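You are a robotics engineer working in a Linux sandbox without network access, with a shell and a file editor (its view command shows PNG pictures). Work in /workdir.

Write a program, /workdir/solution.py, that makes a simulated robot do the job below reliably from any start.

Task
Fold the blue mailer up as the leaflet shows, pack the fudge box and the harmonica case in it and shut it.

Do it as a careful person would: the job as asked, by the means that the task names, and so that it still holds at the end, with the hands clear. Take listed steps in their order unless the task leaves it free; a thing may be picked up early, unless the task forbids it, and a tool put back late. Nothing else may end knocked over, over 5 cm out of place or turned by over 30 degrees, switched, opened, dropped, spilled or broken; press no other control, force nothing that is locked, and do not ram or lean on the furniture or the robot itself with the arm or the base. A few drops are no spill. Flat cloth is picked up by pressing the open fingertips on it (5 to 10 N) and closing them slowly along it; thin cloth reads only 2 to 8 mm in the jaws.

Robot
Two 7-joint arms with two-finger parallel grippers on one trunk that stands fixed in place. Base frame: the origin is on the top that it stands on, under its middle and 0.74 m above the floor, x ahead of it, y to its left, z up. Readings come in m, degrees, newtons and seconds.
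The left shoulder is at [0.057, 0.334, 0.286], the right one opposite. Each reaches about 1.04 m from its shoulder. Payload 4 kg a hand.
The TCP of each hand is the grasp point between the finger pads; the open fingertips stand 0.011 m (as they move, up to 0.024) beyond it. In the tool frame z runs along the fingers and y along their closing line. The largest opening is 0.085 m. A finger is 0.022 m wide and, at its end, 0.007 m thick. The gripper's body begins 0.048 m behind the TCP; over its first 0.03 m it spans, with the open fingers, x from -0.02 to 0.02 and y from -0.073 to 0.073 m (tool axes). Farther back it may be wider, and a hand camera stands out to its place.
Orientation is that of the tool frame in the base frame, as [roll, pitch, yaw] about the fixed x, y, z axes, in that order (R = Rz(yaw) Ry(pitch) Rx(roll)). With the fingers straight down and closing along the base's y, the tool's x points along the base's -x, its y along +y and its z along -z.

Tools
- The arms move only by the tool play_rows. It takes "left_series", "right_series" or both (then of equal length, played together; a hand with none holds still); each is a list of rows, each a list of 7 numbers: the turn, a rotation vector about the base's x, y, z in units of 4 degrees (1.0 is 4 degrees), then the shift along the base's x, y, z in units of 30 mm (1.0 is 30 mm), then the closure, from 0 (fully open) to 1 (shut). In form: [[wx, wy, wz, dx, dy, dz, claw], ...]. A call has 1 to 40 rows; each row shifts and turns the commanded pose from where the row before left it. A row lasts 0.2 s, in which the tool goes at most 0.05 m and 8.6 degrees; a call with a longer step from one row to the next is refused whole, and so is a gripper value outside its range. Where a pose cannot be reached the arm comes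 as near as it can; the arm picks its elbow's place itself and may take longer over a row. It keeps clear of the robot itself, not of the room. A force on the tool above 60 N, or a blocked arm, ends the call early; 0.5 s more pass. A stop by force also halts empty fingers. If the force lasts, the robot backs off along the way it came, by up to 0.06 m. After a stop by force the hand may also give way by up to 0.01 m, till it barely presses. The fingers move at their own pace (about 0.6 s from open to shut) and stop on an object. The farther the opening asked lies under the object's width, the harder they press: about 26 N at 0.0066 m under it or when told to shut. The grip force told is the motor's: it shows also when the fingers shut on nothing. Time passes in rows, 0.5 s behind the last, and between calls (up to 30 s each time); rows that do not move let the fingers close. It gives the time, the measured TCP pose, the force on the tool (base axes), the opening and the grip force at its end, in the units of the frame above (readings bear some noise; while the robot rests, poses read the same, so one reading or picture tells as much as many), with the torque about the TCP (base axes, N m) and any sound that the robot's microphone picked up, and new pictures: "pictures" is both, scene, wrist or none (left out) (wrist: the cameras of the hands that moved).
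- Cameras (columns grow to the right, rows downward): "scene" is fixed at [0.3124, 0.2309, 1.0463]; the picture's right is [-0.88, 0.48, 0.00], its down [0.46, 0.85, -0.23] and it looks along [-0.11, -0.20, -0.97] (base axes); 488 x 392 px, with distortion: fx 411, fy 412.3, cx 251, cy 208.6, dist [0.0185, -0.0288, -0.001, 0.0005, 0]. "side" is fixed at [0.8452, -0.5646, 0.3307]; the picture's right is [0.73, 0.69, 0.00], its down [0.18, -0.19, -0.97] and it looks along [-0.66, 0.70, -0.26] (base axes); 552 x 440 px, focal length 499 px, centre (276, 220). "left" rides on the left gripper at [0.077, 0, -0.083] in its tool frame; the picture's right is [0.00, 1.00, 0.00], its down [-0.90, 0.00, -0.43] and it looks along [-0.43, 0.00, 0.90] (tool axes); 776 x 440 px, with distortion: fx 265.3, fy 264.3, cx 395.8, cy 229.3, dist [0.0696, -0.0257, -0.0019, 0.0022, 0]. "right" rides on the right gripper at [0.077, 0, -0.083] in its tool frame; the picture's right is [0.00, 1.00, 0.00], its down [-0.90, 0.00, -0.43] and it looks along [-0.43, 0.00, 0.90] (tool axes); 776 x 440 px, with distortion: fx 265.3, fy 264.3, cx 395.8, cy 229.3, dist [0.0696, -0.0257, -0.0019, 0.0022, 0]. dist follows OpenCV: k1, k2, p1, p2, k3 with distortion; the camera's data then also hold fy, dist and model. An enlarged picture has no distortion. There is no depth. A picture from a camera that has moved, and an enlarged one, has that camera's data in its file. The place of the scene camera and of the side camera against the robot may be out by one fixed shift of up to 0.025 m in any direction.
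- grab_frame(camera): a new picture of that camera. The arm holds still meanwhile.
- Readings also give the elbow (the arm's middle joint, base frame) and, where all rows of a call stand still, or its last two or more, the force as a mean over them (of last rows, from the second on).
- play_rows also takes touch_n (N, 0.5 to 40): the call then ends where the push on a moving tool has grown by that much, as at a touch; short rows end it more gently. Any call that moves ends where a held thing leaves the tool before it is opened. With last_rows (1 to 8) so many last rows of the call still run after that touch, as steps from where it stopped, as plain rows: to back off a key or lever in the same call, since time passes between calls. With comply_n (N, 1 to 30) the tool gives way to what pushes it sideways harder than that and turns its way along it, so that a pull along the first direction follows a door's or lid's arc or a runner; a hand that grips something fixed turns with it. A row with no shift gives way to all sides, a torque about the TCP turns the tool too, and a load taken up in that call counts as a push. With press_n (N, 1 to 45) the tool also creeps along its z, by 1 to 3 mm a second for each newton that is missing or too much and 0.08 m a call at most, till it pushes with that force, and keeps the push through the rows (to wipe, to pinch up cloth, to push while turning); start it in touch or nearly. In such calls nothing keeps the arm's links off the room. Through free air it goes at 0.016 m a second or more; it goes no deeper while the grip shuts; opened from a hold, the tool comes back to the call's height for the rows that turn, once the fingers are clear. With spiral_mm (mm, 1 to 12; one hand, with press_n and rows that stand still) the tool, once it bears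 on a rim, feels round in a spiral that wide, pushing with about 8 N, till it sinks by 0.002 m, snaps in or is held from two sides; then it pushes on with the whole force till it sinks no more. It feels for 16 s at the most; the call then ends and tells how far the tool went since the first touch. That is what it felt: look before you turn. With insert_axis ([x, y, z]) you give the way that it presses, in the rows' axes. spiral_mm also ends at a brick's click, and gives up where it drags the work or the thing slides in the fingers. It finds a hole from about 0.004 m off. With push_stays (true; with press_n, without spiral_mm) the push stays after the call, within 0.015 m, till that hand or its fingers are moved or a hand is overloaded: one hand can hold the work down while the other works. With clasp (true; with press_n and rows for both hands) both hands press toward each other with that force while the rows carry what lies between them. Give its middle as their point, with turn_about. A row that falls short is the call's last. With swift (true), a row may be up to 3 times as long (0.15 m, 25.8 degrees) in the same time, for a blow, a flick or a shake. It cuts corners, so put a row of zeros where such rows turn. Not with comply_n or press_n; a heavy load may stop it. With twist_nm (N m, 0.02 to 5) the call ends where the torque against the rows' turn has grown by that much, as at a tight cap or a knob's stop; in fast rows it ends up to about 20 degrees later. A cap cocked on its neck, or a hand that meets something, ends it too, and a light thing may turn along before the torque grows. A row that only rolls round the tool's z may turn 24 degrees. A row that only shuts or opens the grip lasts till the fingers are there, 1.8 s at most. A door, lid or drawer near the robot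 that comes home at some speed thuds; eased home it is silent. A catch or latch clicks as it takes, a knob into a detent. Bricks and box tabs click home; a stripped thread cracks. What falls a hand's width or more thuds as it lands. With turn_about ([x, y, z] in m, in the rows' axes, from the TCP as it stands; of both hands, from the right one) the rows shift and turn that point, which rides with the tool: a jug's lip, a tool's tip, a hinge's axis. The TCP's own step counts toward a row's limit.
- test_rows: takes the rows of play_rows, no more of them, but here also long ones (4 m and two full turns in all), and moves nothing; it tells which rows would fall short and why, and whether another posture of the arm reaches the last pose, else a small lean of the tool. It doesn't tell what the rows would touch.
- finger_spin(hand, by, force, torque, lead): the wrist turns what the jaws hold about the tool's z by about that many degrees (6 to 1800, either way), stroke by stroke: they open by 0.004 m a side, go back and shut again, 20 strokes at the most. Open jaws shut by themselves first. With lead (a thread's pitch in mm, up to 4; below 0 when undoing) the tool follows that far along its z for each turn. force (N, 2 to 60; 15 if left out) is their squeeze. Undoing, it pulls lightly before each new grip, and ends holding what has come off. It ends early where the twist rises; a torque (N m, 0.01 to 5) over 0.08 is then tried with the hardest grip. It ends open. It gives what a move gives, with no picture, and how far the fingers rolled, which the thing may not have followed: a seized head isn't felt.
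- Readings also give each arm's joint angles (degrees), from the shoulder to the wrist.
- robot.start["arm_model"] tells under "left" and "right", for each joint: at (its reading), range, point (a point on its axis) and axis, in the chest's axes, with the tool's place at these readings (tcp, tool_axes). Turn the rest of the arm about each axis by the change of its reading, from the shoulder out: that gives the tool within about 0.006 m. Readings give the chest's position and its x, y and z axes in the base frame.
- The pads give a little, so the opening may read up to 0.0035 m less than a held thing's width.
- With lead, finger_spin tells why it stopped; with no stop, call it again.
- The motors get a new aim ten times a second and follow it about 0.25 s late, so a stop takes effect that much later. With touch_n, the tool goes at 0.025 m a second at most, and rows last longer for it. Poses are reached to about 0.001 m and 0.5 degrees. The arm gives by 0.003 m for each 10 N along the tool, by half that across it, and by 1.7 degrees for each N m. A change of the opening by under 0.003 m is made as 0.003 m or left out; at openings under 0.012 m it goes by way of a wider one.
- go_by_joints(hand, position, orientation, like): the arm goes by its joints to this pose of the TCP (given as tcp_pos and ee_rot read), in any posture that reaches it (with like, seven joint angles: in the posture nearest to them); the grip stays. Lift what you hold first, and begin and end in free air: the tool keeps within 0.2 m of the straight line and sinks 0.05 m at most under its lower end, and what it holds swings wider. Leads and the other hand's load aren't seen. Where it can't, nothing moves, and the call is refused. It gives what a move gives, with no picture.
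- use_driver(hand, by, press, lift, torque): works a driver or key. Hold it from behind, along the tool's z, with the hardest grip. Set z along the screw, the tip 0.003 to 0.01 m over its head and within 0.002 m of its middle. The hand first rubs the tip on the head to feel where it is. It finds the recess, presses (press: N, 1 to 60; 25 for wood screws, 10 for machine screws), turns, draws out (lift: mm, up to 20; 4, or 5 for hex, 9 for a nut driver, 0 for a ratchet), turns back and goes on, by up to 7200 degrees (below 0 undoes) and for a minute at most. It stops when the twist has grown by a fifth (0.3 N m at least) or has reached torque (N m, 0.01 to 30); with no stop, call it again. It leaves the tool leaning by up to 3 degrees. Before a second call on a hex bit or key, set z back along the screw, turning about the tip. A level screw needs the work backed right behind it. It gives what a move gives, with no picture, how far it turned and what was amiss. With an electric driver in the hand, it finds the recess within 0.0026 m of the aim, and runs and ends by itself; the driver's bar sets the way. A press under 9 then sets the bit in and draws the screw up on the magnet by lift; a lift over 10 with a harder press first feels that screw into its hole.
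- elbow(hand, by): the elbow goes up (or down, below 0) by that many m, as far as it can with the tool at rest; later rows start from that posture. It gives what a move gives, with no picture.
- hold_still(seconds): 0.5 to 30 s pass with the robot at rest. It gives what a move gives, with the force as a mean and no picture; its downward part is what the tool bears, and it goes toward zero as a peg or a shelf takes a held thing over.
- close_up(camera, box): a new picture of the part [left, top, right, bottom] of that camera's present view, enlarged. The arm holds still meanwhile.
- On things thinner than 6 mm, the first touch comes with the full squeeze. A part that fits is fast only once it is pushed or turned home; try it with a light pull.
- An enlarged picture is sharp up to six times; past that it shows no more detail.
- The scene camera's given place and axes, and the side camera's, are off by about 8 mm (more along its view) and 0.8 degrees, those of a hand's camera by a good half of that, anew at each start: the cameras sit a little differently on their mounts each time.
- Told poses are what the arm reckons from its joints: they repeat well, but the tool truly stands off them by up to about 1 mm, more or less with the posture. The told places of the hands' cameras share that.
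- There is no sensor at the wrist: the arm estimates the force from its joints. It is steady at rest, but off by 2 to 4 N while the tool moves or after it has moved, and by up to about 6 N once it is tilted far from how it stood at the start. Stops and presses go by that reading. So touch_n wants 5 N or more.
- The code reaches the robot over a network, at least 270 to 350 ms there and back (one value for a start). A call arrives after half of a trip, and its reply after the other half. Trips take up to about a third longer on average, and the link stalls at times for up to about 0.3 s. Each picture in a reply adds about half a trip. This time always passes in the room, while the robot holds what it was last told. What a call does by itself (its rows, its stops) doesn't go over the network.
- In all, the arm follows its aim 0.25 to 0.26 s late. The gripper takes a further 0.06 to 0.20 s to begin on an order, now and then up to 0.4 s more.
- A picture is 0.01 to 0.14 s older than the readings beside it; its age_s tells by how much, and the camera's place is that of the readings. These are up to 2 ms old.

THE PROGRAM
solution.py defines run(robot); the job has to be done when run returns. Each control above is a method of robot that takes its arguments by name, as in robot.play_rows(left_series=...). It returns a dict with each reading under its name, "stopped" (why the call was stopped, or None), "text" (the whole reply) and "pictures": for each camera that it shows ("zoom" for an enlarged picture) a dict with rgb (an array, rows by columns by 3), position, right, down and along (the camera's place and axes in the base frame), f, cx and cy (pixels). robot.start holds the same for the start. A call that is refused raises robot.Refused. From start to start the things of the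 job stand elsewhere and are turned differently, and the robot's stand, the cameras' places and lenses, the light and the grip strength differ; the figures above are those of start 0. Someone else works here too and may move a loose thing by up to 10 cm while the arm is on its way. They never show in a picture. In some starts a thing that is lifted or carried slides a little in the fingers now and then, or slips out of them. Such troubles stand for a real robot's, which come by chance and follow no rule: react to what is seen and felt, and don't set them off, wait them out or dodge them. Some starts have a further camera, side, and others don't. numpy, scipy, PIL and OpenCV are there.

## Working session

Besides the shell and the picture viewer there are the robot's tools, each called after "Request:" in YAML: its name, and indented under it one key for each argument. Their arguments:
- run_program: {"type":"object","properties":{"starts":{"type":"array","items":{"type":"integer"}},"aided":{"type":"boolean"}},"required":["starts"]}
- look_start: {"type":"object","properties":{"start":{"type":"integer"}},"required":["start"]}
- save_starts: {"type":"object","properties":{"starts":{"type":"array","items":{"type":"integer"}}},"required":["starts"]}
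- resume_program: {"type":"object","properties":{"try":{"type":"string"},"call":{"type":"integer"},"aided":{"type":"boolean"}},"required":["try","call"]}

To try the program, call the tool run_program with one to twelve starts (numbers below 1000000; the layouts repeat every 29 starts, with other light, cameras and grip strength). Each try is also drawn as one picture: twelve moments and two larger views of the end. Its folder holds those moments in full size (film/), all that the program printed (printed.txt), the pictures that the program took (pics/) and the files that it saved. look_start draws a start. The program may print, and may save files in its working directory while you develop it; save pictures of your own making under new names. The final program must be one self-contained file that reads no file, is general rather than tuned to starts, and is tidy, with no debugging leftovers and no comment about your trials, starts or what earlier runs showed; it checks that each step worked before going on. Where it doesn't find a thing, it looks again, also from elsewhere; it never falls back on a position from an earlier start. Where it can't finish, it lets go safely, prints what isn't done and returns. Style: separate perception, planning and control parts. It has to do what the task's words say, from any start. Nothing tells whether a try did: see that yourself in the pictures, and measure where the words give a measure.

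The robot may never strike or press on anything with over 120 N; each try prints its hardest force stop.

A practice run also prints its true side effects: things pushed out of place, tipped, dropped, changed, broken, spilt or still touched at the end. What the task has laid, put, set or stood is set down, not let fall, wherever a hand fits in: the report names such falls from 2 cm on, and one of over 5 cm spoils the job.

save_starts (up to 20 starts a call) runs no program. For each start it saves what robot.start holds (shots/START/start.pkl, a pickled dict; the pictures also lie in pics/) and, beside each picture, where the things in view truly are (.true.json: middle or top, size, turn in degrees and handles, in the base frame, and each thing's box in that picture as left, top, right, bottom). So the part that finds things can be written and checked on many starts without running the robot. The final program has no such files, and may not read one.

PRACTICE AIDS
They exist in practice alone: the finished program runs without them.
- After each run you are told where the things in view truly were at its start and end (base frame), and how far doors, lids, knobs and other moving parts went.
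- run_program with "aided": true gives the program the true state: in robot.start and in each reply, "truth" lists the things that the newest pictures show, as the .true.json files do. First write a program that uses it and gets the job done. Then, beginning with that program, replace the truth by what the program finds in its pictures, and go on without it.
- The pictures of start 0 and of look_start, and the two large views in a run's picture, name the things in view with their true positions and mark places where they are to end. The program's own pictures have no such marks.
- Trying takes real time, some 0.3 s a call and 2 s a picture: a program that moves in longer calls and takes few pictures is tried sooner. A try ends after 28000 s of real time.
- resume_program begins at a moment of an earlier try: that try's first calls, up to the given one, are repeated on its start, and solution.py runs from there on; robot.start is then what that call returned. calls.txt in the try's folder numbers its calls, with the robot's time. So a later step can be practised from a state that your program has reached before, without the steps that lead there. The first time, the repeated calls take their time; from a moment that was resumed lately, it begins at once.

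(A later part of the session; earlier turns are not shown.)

```bash
cd /workdir && wc -l src/*.py dev/*.py && cat src/a_head.py src/b_perception.py
```

```text
   172 src/a_head.py
   282 src/b_perception.py
   501 src/c_planning.py
    80 src/d_control.py
   402 src/e_job.py
    25 dev/col.py
    61 dev/devlib.py
    18 dev/e1.py
    15 dev/e10.py
    14 dev/e11.py
    25 dev/e2.py
    22 dev/e3.py
    32 dev/e4.py
     5 dev/e5.py
    36 dev/e6.py
    19 dev/e7.py
    22 dev/e8.py
    15 dev/e9.py
   121 dev/harness.py
    80 dev/lib0.py
    21 dev/plan.py
    18 dev/pt.py
    53 dev/reg.py
    89 dev/s1.py
   232 dev/s2.py
   232 dev/s2_v1.py
    20 dev/seat.py
    10 dev/t1.py
    26 dev/t2.py
    14 dev/vis0.py
    24 dev/vw.py
    75 dev/x.py
    26 dev/x1.py
    18 dev/x2.py
  2805 total
"""Folds the blue mailer, packs the fudge box and the harmonica case in it and shuts it.

Places on the table are (x, y, yaw) in m and degrees. Points of the mailer are in mm in its own frame:
x along the front wall, y from the middle of the base toward the lid, z up.
"""
import itertools
import re
from collections import namedtuple

import cv2
import numpy as np
from scipy.optimize import least_squares
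from scipy.spatial.distance import cdist
from scipy.spatial.transform import Rotation

MM = 0.001


class Trouble(Exception):
    """A step did not work."""


def require(condition, complaint):
    if not condition:
        raise Trouble(complaint)


def vec(*values):
    return np.array(values, float)


def unit(v):
    return np.asarray(v, float) / np.linalg.norm(v)


def sin(degrees):
    return np.sin(np.radians(degrees))


def cos(degrees):
    return np.cos(np.radians(degrees))


def wrap(degrees):
    return (degrees + 180) % 360 - 180


def bearing(v):
    return np.degrees(np.arctan2(v[1], v[0]))


def compass(degrees):
    return vec(cos(degrees), sin(degrees), 0)


def turn(axis, degrees):
    return Rotation.from_rotvec(unit(axis) * np.radians(degrees)).as_matrix()


def level_grid(xs, ys, z):
    x, y = np.meshgrid(xs, ys, indexing="ij")
    return np.stack([x, y, np.full(x.shape, z)], -1).astype(float)


FRONT, BACK, OUT, IN, UP = vec(0, -1, 0), vec(0, 1, 0), vec(1, 0, 0), vec(-1, 0, 0), vec(0, 0, 1)


def on_table(place, points):
    """Points of a thing (mm, its own frame) in the base frame."""
    return np.asarray(points, float) @ turn(UP, place[2]).T * MM + vec(place[0], place[1], 0)


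def is_near(place, other, distance, angle):
    return np.hypot(*(place[:2] - other[:2])) <= distance and abs(wrap(place[2] - other[2])) <= angle


def aligned(place, other):
    """The place of a thing that looks the same after half a turn, with the yaw that is nearest to the other's."""
    return vec(*place[:2], other[2] + wrap(2 * (place[2] - other[2])) / 2)


# ================================================================================================ the things
# Sizes in mm. `colour` weighs red, green and blue so that the item's top stands out from all around it;
# `hue` is the range by which that top is warmer in colour than the table, where it does not glare.
Item = namedtuple("Item", "name length width height colour hue")
FUDGE = Item("fudge box", 115, 50, 21, (2, 1, -2), (-0.15, 0.45))
HARMONICA = Item("harmonica case", 110, 36, 21, (1, -1, 0), (0.45, 5))
ITEMS = (FUDGE, HARMONICA)

CARD = 3.0
FRONT_OUTLINE = [(11, -118.5), (85, -118.5), (85, -116), (110, -114), (134, -101), (134, -62), (129, -57)]
FLAP_OUTLINE = [(134, -54.5), (153.3, -54.5), (153.3, -50.5), (160, -50.5), (222.7, -47.5),
                (222.7, 47.5), (160, 50.5), (153.3, 50.5), (153.3, 54.5), (134, 54.5)]
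BACK_OUTLINE = [(129, 57), (134, 62), (134, 101), (110, 114), (85, 116), (86, 123), (100, 131), (114, 141), (124, 153),
                (132, 167), (132, 197), (77, 215), (77, 222.5), (71, 222.5), (71, 262), (66, 274), (54, 280), (0, 280)]
HALF_BLANK = FRONT_OUTLINE + FLAP_OUTLINE + BACK_OUTLINE
BLANK = np.array([(x, y, CARD) for x, y in HALF_BLANK] + [(-x, y, CARD) for x, y in HALF_BLANK[::-1]])
BOX = vec((-88.5, -55.4, 0), (88.5, 55.4, 66.5))    # opposite corners of the folded box
LID_HINGE, LID_DEPTH = vec(55.5, 67), 103


# ================================================================================================ the robot
HANDS = ("left", "right")
OTHER = {"left": "right", "right": "left"}
SIGN = {"left": 1, "right": -1}
SHOULDER = {"left": vec(0.057, 0.334, 0.286), "right": vec(0.057, -0.334, 0.286)}
UPPER_ARM, FOREARM = 0.421, 0.314
MAX_OPENING = 0.085
STIFFNESS = 3200.0      # N/m along the tool


def tip_reach(opening):
    """How far the fingertips stand beyond the TCP at this opening."""
    return -0.033 + np.sqrt(0.0575 ** 2 - (opening / 2 - 0.0055) ** 2)


def rod(start, end, radius):
    """A rod as a row of balls (x, y, z, radius)."""
    count = int(np.linalg.norm(np.subtract(end, start)) / radius * 1.5) + 2
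    return np.column_stack([np.linspace(start, end, count), np.full(count, radius)])


# The arms' columns, and the post of the scene camera between them.
STAND = np.vstack([rod(SHOULDER[hand] * (1, 1, 0), SHOULDER[hand], 0.048) for hand in HANDS]
                  + [rod((0, 0, 0.03), (0, 0, 0.05), 0.05), rod((0, 0, 0.05), (-0.13, 0, 0.7), 0.028)])


class Pose:
    """A waypoint of one hand: TCP, tool axes, opening, the speed (m/s) on the way to it and a pause (s) at it."""

    def __init__(self, p, axes, opening, speed=0.2, pause=0.0):
        self.p, self.axes, self.opening, self.speed, self.pause = np.asarray(p, float), axes, opening, speed, pause

    def shifted(self, by=0.0, **changes):
        return Pose(**{"p": self.p + by, "axes": self.axes, "opening": self.opening, "speed": self.speed, **changes})

    def at_height(self, z, **changes):
        """The same pose with the lowest corner of the fingertips at height z."""
        along_x, along_y, along_z = self.axes[2]
        lowest = self.p[2] + along_z * tip_reach(self.opening) - abs(along_x) * 0.011 - abs(along_y) * (self.opening / 2 + 0.007)
        return self.shifted(UP * (z - lowest), **changes)

    def wrist(self):
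        return self.p - 0.29 * self.axes[:, 2]

    def elbow(self, hand):
        """Where the elbow is when it points up."""
        span = self.wrist() - SHOULDER[hand]
        length, along = np.linalg.norm(span), unit(span)
        part = min((UPPER_ARM ** 2 - FOREARM ** 2 + length ** 2) / (2 * length), UPPER_ARM)
        return SHOULDER[hand] + along * part + unit(UP - along * along[2]) * np.sqrt(UPPER_ARM ** 2 - part ** 2)

    def roll(self, hand):
        """Where the hand's camera points, seen from the shoulder. The last joint ends near 180 degrees."""
        return wrap(bearing(self.axes[:, 0]) - bearing(self.wrist() - SHOULDER[hand]))

    def balls(self):
        """The room that the hand and its wrist take."""
        half, tip = self.opening / 2, tip_reach(self.opening)
        half_hand = [(0, half + 0.004, tip - 0.01, 0.012), (0, half + 0.006, tip - 0.03, 0.014), (0, half + 0.02, -0.035, 0.017),
                     (0, 0.055, -0.08, 0.018), (0.05, 0.025, -0.165, 0.028)]
        balls = np.vstack([half_hand, np.multiply(half_hand, (1, -1, 1, 1)), (0.08, 0, -0.095, 0.025), (0, 0, -0.075, 0.035),
                           rod((0, 0, -0.12), (0, 0, -0.29), 0.048)])
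        return np.column_stack([self.p + balls[:, :3] @ self.axes.T, balls[:, 3]])

    def fingers(self):
        """The corners of the solids that hide part of this hand's own picture."""
        half, tip = self.opening / 2, tip_reach(self.opening)
        pad = itertools.product((-0.014, 0.014), (half - 0.003, half + 0.012), (tip + 0.003, tip - 0.04))
        links = [(x, y, z) for x in (-0.023, 0.023)
                 for y, z in ((half - 0.003, tip - 0.033), (half + 0.036, tip - 0.04), (0.076, -0.06), (0, -0.06))]
        return [self.p + (solid * vec(1, sign, 1)) @ self.axes.T for solid in (np.array(list(pad)), np.array(links)) for sign in (1, -1)]


# ================================================================================================ perception
MOUNT_SPREAD = vec(0.003, 0.003, 0.004, 0.006, 0.006, 0.006)    # how far a hand's camera may sit off (m, rad)
BALL = np.array([unit(v) for v in itertools.product((-1, 0, 1), repeat=3) if any(v)])


def true_shadows(rgb):
    """Undoes the toe of the cameras' tone curve, which makes dark things look more colourful than they are."""
    light = np.where(rgb > 10, ((rgb + 14) / 269) ** 2.4, rgb / 3295)
    toe = np.minimum(light.min(-1, keepdims=True), 0.04)
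    return 255 * (light + np.sqrt(toe / 6.25) - toe) ** (1 / 2.2)


def is_blue(rgb):
    red, green, blue = np.moveaxis(rgb + 2, -1, 0)
    return (blue > 1.42 * red) & (blue > 1.15 * green) & (blue > 22)


def warmth(rgb):
    return np.log((rgb[..., 0] + 5) / (rgb[..., 2] + 5))


class View:
    """One picture with its camera's model, and with its colours set so that the table is grey.
    `mount` corrects the told place of the camera. Where the `hidden` solids stand in the picture, it reads NaN."""

    def __init__(self, camera, picture, mount, hidden=()):
        self.camera, self.picture, self.mount = camera, picture, mount
        self.position = np.array(picture["position"], float)
        self.axes = np.array([picture["right"], picture["down"], picture["along"]], float)
        self.rgb = true_shadows(cv2.GaussianBlur(np.asarray(picture["rgb"], np.float32), (0, 0), 0.6))
        self.rgb[self.cover(hidden)] = np.nan
        table = self.colours(level_grid(np.arange(0, 0.3, 0.005), np.arange(-0.46, 0.55, 0.005), 0.0))
        table = table[np.isfinite(table[..., 0]) & ~is_blue(table)] + 1
        if len(table) > 50:
            self.rgb /= np.median(table / table[:, 1:2], axis=0)

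    def project(self, points, mount=None):
        mount = self.mount if mount is None else mount
        local = (points - self.position) @ self.axes.T @ Rotation.from_rotvec(mount[3:]).as_matrix() + mount[:3]
        depth = np.maximum(local[..., 2], 1e-3)
        x, y = local[..., 0] / depth, local[..., 1] / depth
        k1, k2, p1, p2, k3 = self.picture.get("dist", (0, 0, 0, 0, 0))
        square = np.minimum(x * x + y * y, 3.2)
        gain = 1 + k1 * square + k2 * square ** 2 + k3 * square ** 3
        near_x, near_y = np.clip(x, -2, 2), np.clip(y, -2, 2)
        x = x * gain + 2 * p1 * near_x * near_y + p2 * (square + 2 * near_x ** 2)
        y = y * gain + 2 * p2 * near_x * near_y + p1 * (square + 2 * near_y ** 2)
        f = self.picture["f"]
        return np.stack([self.picture["cx"] + f * x, self.picture["cy"] + self.picture.get("fy", f) * y], -1)

    def cover(self, solids):
        """Which pixels the convex solids (arrays of corners) cover."""
        mask = np.zeros(self.rgb.shape[:2], np.uint8)
        for corners in solids:
            if np.min((corners - self.position) @ self.axes[2]) > 0.01:
                cv2.fillConvexPoly(mask, cv2.convexHull(np.round(self.project(corners)).astype(np.int32)), 1)
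        return mask > 0

    def pixels(self, uv):
        """Colours at a two-dimensional array of picture points; NaN where nothing is seen."""
        uv = np.clip(uv, -10, 1e4).astype(np.float32)
        return cv2.remap(self.rgb, uv[..., 0], uv[..., 1], cv2.INTER_LINEAR, borderValue=(np.nan,) * 3)

    def colours(self, points):
        return self.pixels(self.project(points))

    def blue_share(self, points):
        """The share of the lines of sight through these points that end on blue card."""
        colours = self.colours(points)
        return is_blue(colours).sum() / max(np.isfinite(colours[..., 0]).sum(), 1)

    def blue_edges(self, edges, reach):
        """Looks across each expected edge (point, direction, outward direction) for where the blue ends.
        Returns which were found, the picture points and the edges' normals there."""
        points, tangents, outward = edges
        uv = self.project(points)
        along = self.project(points + tangents * MM) - uv
        across = self.project(points + outward * MM) - uv
        normals = np.stack([along[:, 1], -along[:, 0]], -1) / (np.linalg.norm(along, axis=1, keepdims=True) + 1e-9)
        normals *= np.sign(np.sum(normals * across, 1, keepdims=True))
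        limit = 1.5 + reach * self.picture["f"] / np.linalg.norm(points - self.position, axis=1)
        span = int(min(limit.max(), 90)) + 5
        offsets = np.arange(-span, span + 1)
        colours = self.pixels(uv[:, None] + offsets[:, None] * normals[:, None])
        blue, level = is_blue(colours), np.maximum(colours[..., 2] - colours[..., 0], 0)
        fall = level[:, 2:-4] - level[:, 4:-2]
        fits = blue[:, :-6] & ~blue[:, 6:] & np.isfinite(level[:, 6:] + fall) & (np.abs(offsets[3:-3]) <= limit[:, None])
        score = np.where(fits, fall, 0)
        best = np.clip(score.argmax(1), 1, score.shape[1] - 2)
        before, peak, after = (np.nan_to_num(fall[np.arange(len(uv)), best + k]) for k in (-1, 0, 1))
        shift = np.clip(0.5 * (after - before) / np.maximum(2 * peak - before - after, 1e-3), -0.5, 0.5)
        return score.max(1) > 6, uv + (offsets[3:-3][best] + shift)[:, None] * normals, normals


def edge_samples(lines, spacing=5.0):
    """Points along straight edges (start, end, outward direction; mm), with each edge's two directions."""
    rows = []
    for start, end, outward in lines:
        length = np.linalg.norm(end - start)
        for distance in np.arange(3 + (length - 6) % spacing / 2, length - 2.99, spacing):
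            rows.append((start + (end - start) * distance / length, (end - start) / length, outward))
    return np.moveaxis(np.array(rows), 1, 0)


def flat_edges(outline, signs=(1, -1)):
    """The edges of card that lies flat. The outline runs counter-clockwise for x > 0; sign -1 mirrors it."""
    return edge_samples([(vec(s * x0, y0, CARD), vec(s * x1, y1, CARD), unit((s * (y1 - y0), x0 - x1, 0)))
                         for (x0, y0), (x1, y1) in zip(outline, outline[1:]) for s in signs])


def box_edges(view, place):
    """The edges of the folded box at which its blue ends for a camera that looks at it from the front."""
    (_, front, _), (side, back, top) = BOX
    eye = (view.position - vec(place[0], place[1], 0)) @ turn(UP, place[2]) / MM
    lines = [(vec(-side, front, 0), vec(side, front, 0), FRONT), (vec(-side, front, top - 1.5), vec(side, front, top - 1.5), UP)]
    for sign in (1, -1):
        z = 0 if sign * eye[0] > side else top
        lines.append((vec(sign * side, front, z), vec(sign * side, back, z), sign * OUT))
    return edge_samples(lines, 4)


def search_near(sights, place, reach):
    """The place within reach at which most edges have blue inside them and none outside; `sights` pairs views with edges."""
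    shifts = level_grid(*[np.arange(-reach, reach + MM, 0.004)] * 2, 0).reshape(-1, 1, 3)
    best = (-1, place)
    for yaw in place[2] + 3 * np.arange(-int(reach / 0.008), int(reach / 0.008) + 1):
        score = 0
        for view, (points, _, outward) in sights:
            inside, outside = (view.colours(on_table((*place[:2], yaw), (points + gap * outward)[::2]) + shifts) for gap in (-4, 4))
            score = score + (is_blue(inside) & ~is_blue(outside) & np.isfinite(outside[..., 0])).sum(1)
        if score.max() > best[0]:
            best = (score.max(), vec(*place[:2], yaw) + shifts[score.argmax(), 0])
    return best[1]


def fit_place(sights, place, reach, calibrate=False):
    """Moves the mailer till its edges lie on those in the pictures.
    With `calibrate` the cameras' mounts are fitted too. Returns the place and the share of the edges that agree."""
    mounts = {view.camera: view.mount for view, _ in sights} if calibrate else {}
    state = np.concatenate([place, *mounts.values()])
    prior = np.concatenate([place, np.zeros(6 * len(mounts))])
    spread = np.concatenate([vec(0.05, 0.05, 20)] + [MOUNT_SPREAD] * len(mounts))

    def placed(edges, place):
        return on_table(place, edges[0]), *(edges[1:] @ turn(UP, place[2]).T)

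    def misfits(state, found):
        tried = dict(zip(mounts, state[3:].reshape(-1, 6)))
        return np.concatenate([np.sum((view.project(on_table(state, edges[0][seen]), tried.get(view.camera)) - uv[seen]) * normals[seen], 1)
                               for (view, edges), (seen, uv, normals) in zip(sights, found)])

    for reach in np.geomspace(reach, 0.002, 5):
        found = [view.blue_edges(placed(edges, state), reach) for view, edges in sights]
        if sum(seen.sum() for seen, _, _ in found) < 12:
            return state[:3], 0.0
        state = least_squares(lambda s: np.concatenate([misfits(s, found), (s - prior) / spread]), state,
                              loss="cauchy", f_scale=max(0.7, 200 * reach), x_scale=spread).x
        for mount, fitted in zip(mounts.values(), state[3:].reshape(-1, 6)):
            mount[:] = fitted
    in_view = sum(np.isfinite(view.colours(on_table(state, edges[:1]))[..., 0]).sum() for view, edges in sights)
    return state[:3], float(np.sum(np.abs(misfits(state, found)) < 1.5) / max(in_view, 30))


def search_blank(views, step=0.005):
    """The rough place of the flat blank: where its shape covers most blue and has least blue around it."""
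    xs, ys = np.arange(-0.25, 0.7, step), np.arange(-0.7, 0.7, step)
    colours = np.array([view.colours(level_grid(xs, ys, CARD * MM)) for view in views])
    evidence = np.where(is_blue(colours).any(0), 1.0, np.where(np.isfinite(colours[..., 0]).any(0), -0.6, 0))
    half = int(0.31 / step)
    evidence = np.pad(evidence.astype(np.float32), half)
    best = (-np.inf, None)
    for yaw in range(-180, 180, 3):
        corners = np.round((on_table((0, 0, yaw), BLANK)[:, 1::-1] / step + half) * 8).astype(np.int32)
        inside = cv2.fillPoly(np.zeros((2 * half + 1,) * 2, np.float32), [corners], 1, shift=3)
        score = cv2.matchTemplate(evidence, 2 * inside - cv2.dilate(inside, np.ones((7, 7))), cv2.TM_CCORR)
        i, j = np.unravel_index(score.argmax(), score.shape)
        if score[i, j] > best[0]:
            best = (score[i, j], vec(xs[i], ys[j], yaw))
    return best[1]


def table_edge(views):
    """How far ahead the table ends: where its hue gives way to that of the floor."""
    xs = np.arange(0.12, 0.6, 0.001)
    colours = np.concatenate([view.colours(level_grid(xs, np.arange(-0.4, 0.4, 0.004), 0.0)) for view in views], axis=1)
    colours[is_blue(colours)] = np.nan
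    hue = np.ma.median(np.ma.masked_invalid(warmth(colours)), axis=1).filled(np.nan)
    rise = np.nan_to_num(hue[8:] - hue[:-8])
    first = np.flatnonzero(rise > 0.15)
    if not len(first):
        return xs[-1]
    near = slice(first[0], first[0] + 12)
    return float(np.average(xs[4:-4][near], weights=np.maximum(rise[near], 0)))


def search_top(view, item, z, centre, reach, yaws, step):
    """The best rectangle of the item's size and colour at height z, within `reach` (x, y) of the centre.
    Returns its place and how much it stands out from its surroundings."""
    length, width = round(item.length * MM / step), round(item.width * MM / step)
    band, count = max(2, round(0.003 / step)), int(np.hypot(*reach) / step)
    us = (np.arange(-count - band, count + band + length) - (length - 1) / 2) * step
    vs = (np.arange(-count - band, count + band + width) - (width - 1) / 2) * step
    shifts = level_grid(*[np.arange(-count, count + 1) * step] * 2, 0.0)
    best = (vec(*centre, 0), -np.inf)
    for yaw in yaws:
        axes = turn(UP, yaw)
        colours = view.colours(level_grid(us, vs, 0.0) @ axes.T + vec(*centre, z))
        seen, warm = np.isfinite(colours[..., 0]), warmth(colours)
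        layers = (colours @ vec(*item.colour), colours.mean(-1), (warm > np.where(colours[..., 0] > 240, 0.02, 0.07)) & (warm < item.hue[1]), seen)
        sums = [cv2.integral(np.where(seen, layer, 0).astype(float)) for layer in layers]

        def means(u0, u1, v0, v1):
            size = (u1 - u0) * (v1 - v0)
            u0, u1, v0, v1 = (slice(band + k, band + k + 2 * count + 1) for k in (u0, u1, v0, v1))
            *totals, area = (s[u1, v1] - s[u0, v1] - s[u1, v0] + s[u0, v0] for s in sums)
            return np.where(area > 0.4 * size, totals / np.maximum(area, 1), np.nan)

        tint, light, alike = means(0, length, 0, width)
        rims = (means(0, band, 0, width), means(length - band, length, 0, width),
                means(0, length, 0, band), means(0, length, width - band, width))
        around = (means(-band, 0, 0, width), means(length, length + band, 0, width),
                  means(0, length, -band, 0), means(0, length, width, width + band))
        steps = np.array([((rim[0] + tint) / 2 - out[0]) / (light + 25) for rim, out in zip(rims, around)])
        steps[:2] = np.where(np.isnan(steps[:2]), 0.85 * np.minimum(steps[1::-1], steps[2:].min(0)), steps[:2])    # one end may be hidden
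        steps = np.nan_to_num(steps, nan=-1.0)
        offsets = (shifts @ axes.T)[..., :2]
        allowed = (alike > 0.6) & np.all(np.abs(offsets) <= reach, -1)
        score = np.where(allowed, (steps.min(0) + 0.5 * np.minimum(steps, 0.6).mean(0)) / 1.5, -1)
        i, j = np.unravel_index(score.argmax(), score.shape)
        if score[i, j] > best[1]:
            best = (vec(*(centre + offsets[i, j]), yaw), score[i, j])
    return best


def find_item(views, item, centre, reach):
    """Where the item lies flat on the table, or None."""
    z = item.height * MM
    found = []
    for view in views:
        rough, _ = search_top(view, item, z, centre, reach, range(0, 180, 6), 0.003)
        found.append(search_top(view, item, z, rough[:2], (0.008, 0.008), rough[2] + np.arange(-6, 6.1, 1), 0.001))
    place, contrast = max(found, key=lambda pair: pair[1])
    return place if contrast > 0.12 else None


def share_inside(view, item, place):
    """How much of the item's top is seen through the opening of the box."""
    step = 2
    colours = view.colours(on_table(place, level_grid(np.arange(-72, 73, step), np.arange(-46, 47, step), BOX[1, 2])))
    least, most = item.hue
    return np.sum((warmth(colours) > least) & (warmth(colours) < most)) * step ** 2 / (0.75 * item.length * item.width)


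def stray_blue(view, place):
    """How much blue card is seen around the folded box, as a share of the box's own area in the picture."""
    def cover(margin):
        return view.cover([on_table(place, list(itertools.product(*(BOX + margin * vec((-1, -1, 0), (1, 1, 1))).T)))])

    return (is_blue(view.rgb) & cover(50) & ~cover(6)).sum() / max(cover(0).sum(), 1)


class Eyes:
    """Takes pictures and marks the robot's own parts in them."""

    def __init__(self, robot, hands):
        self.robot, self.hands = robot, hands
        self.mounts = {camera: np.zeros(6) for camera in HANDS + ("scene",)}

    def view(self, camera):
        picture = self.robot.grab_frame(camera=camera)["pictures"][camera]
        balls, hidden = [STAND], []
        for hand in HANDS:
            pose, elbow = self.hands.measured(hand), self.hands.elbow(hand)
            balls += [rod(SHOULDER[hand], elbow, 0.05), rod(elbow, pose.wrist(), 0.05)]
            if hand == camera:
                hidden += pose.fingers()
            else:
                balls.append(pose.balls() + vec(0, 0, 0, 0.005))
        hidden += [ball[:3] + BALL * ball[3] for ball in np.vstack(balls)]
        return View(camera, picture, self.mounts[camera], hidden)
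```

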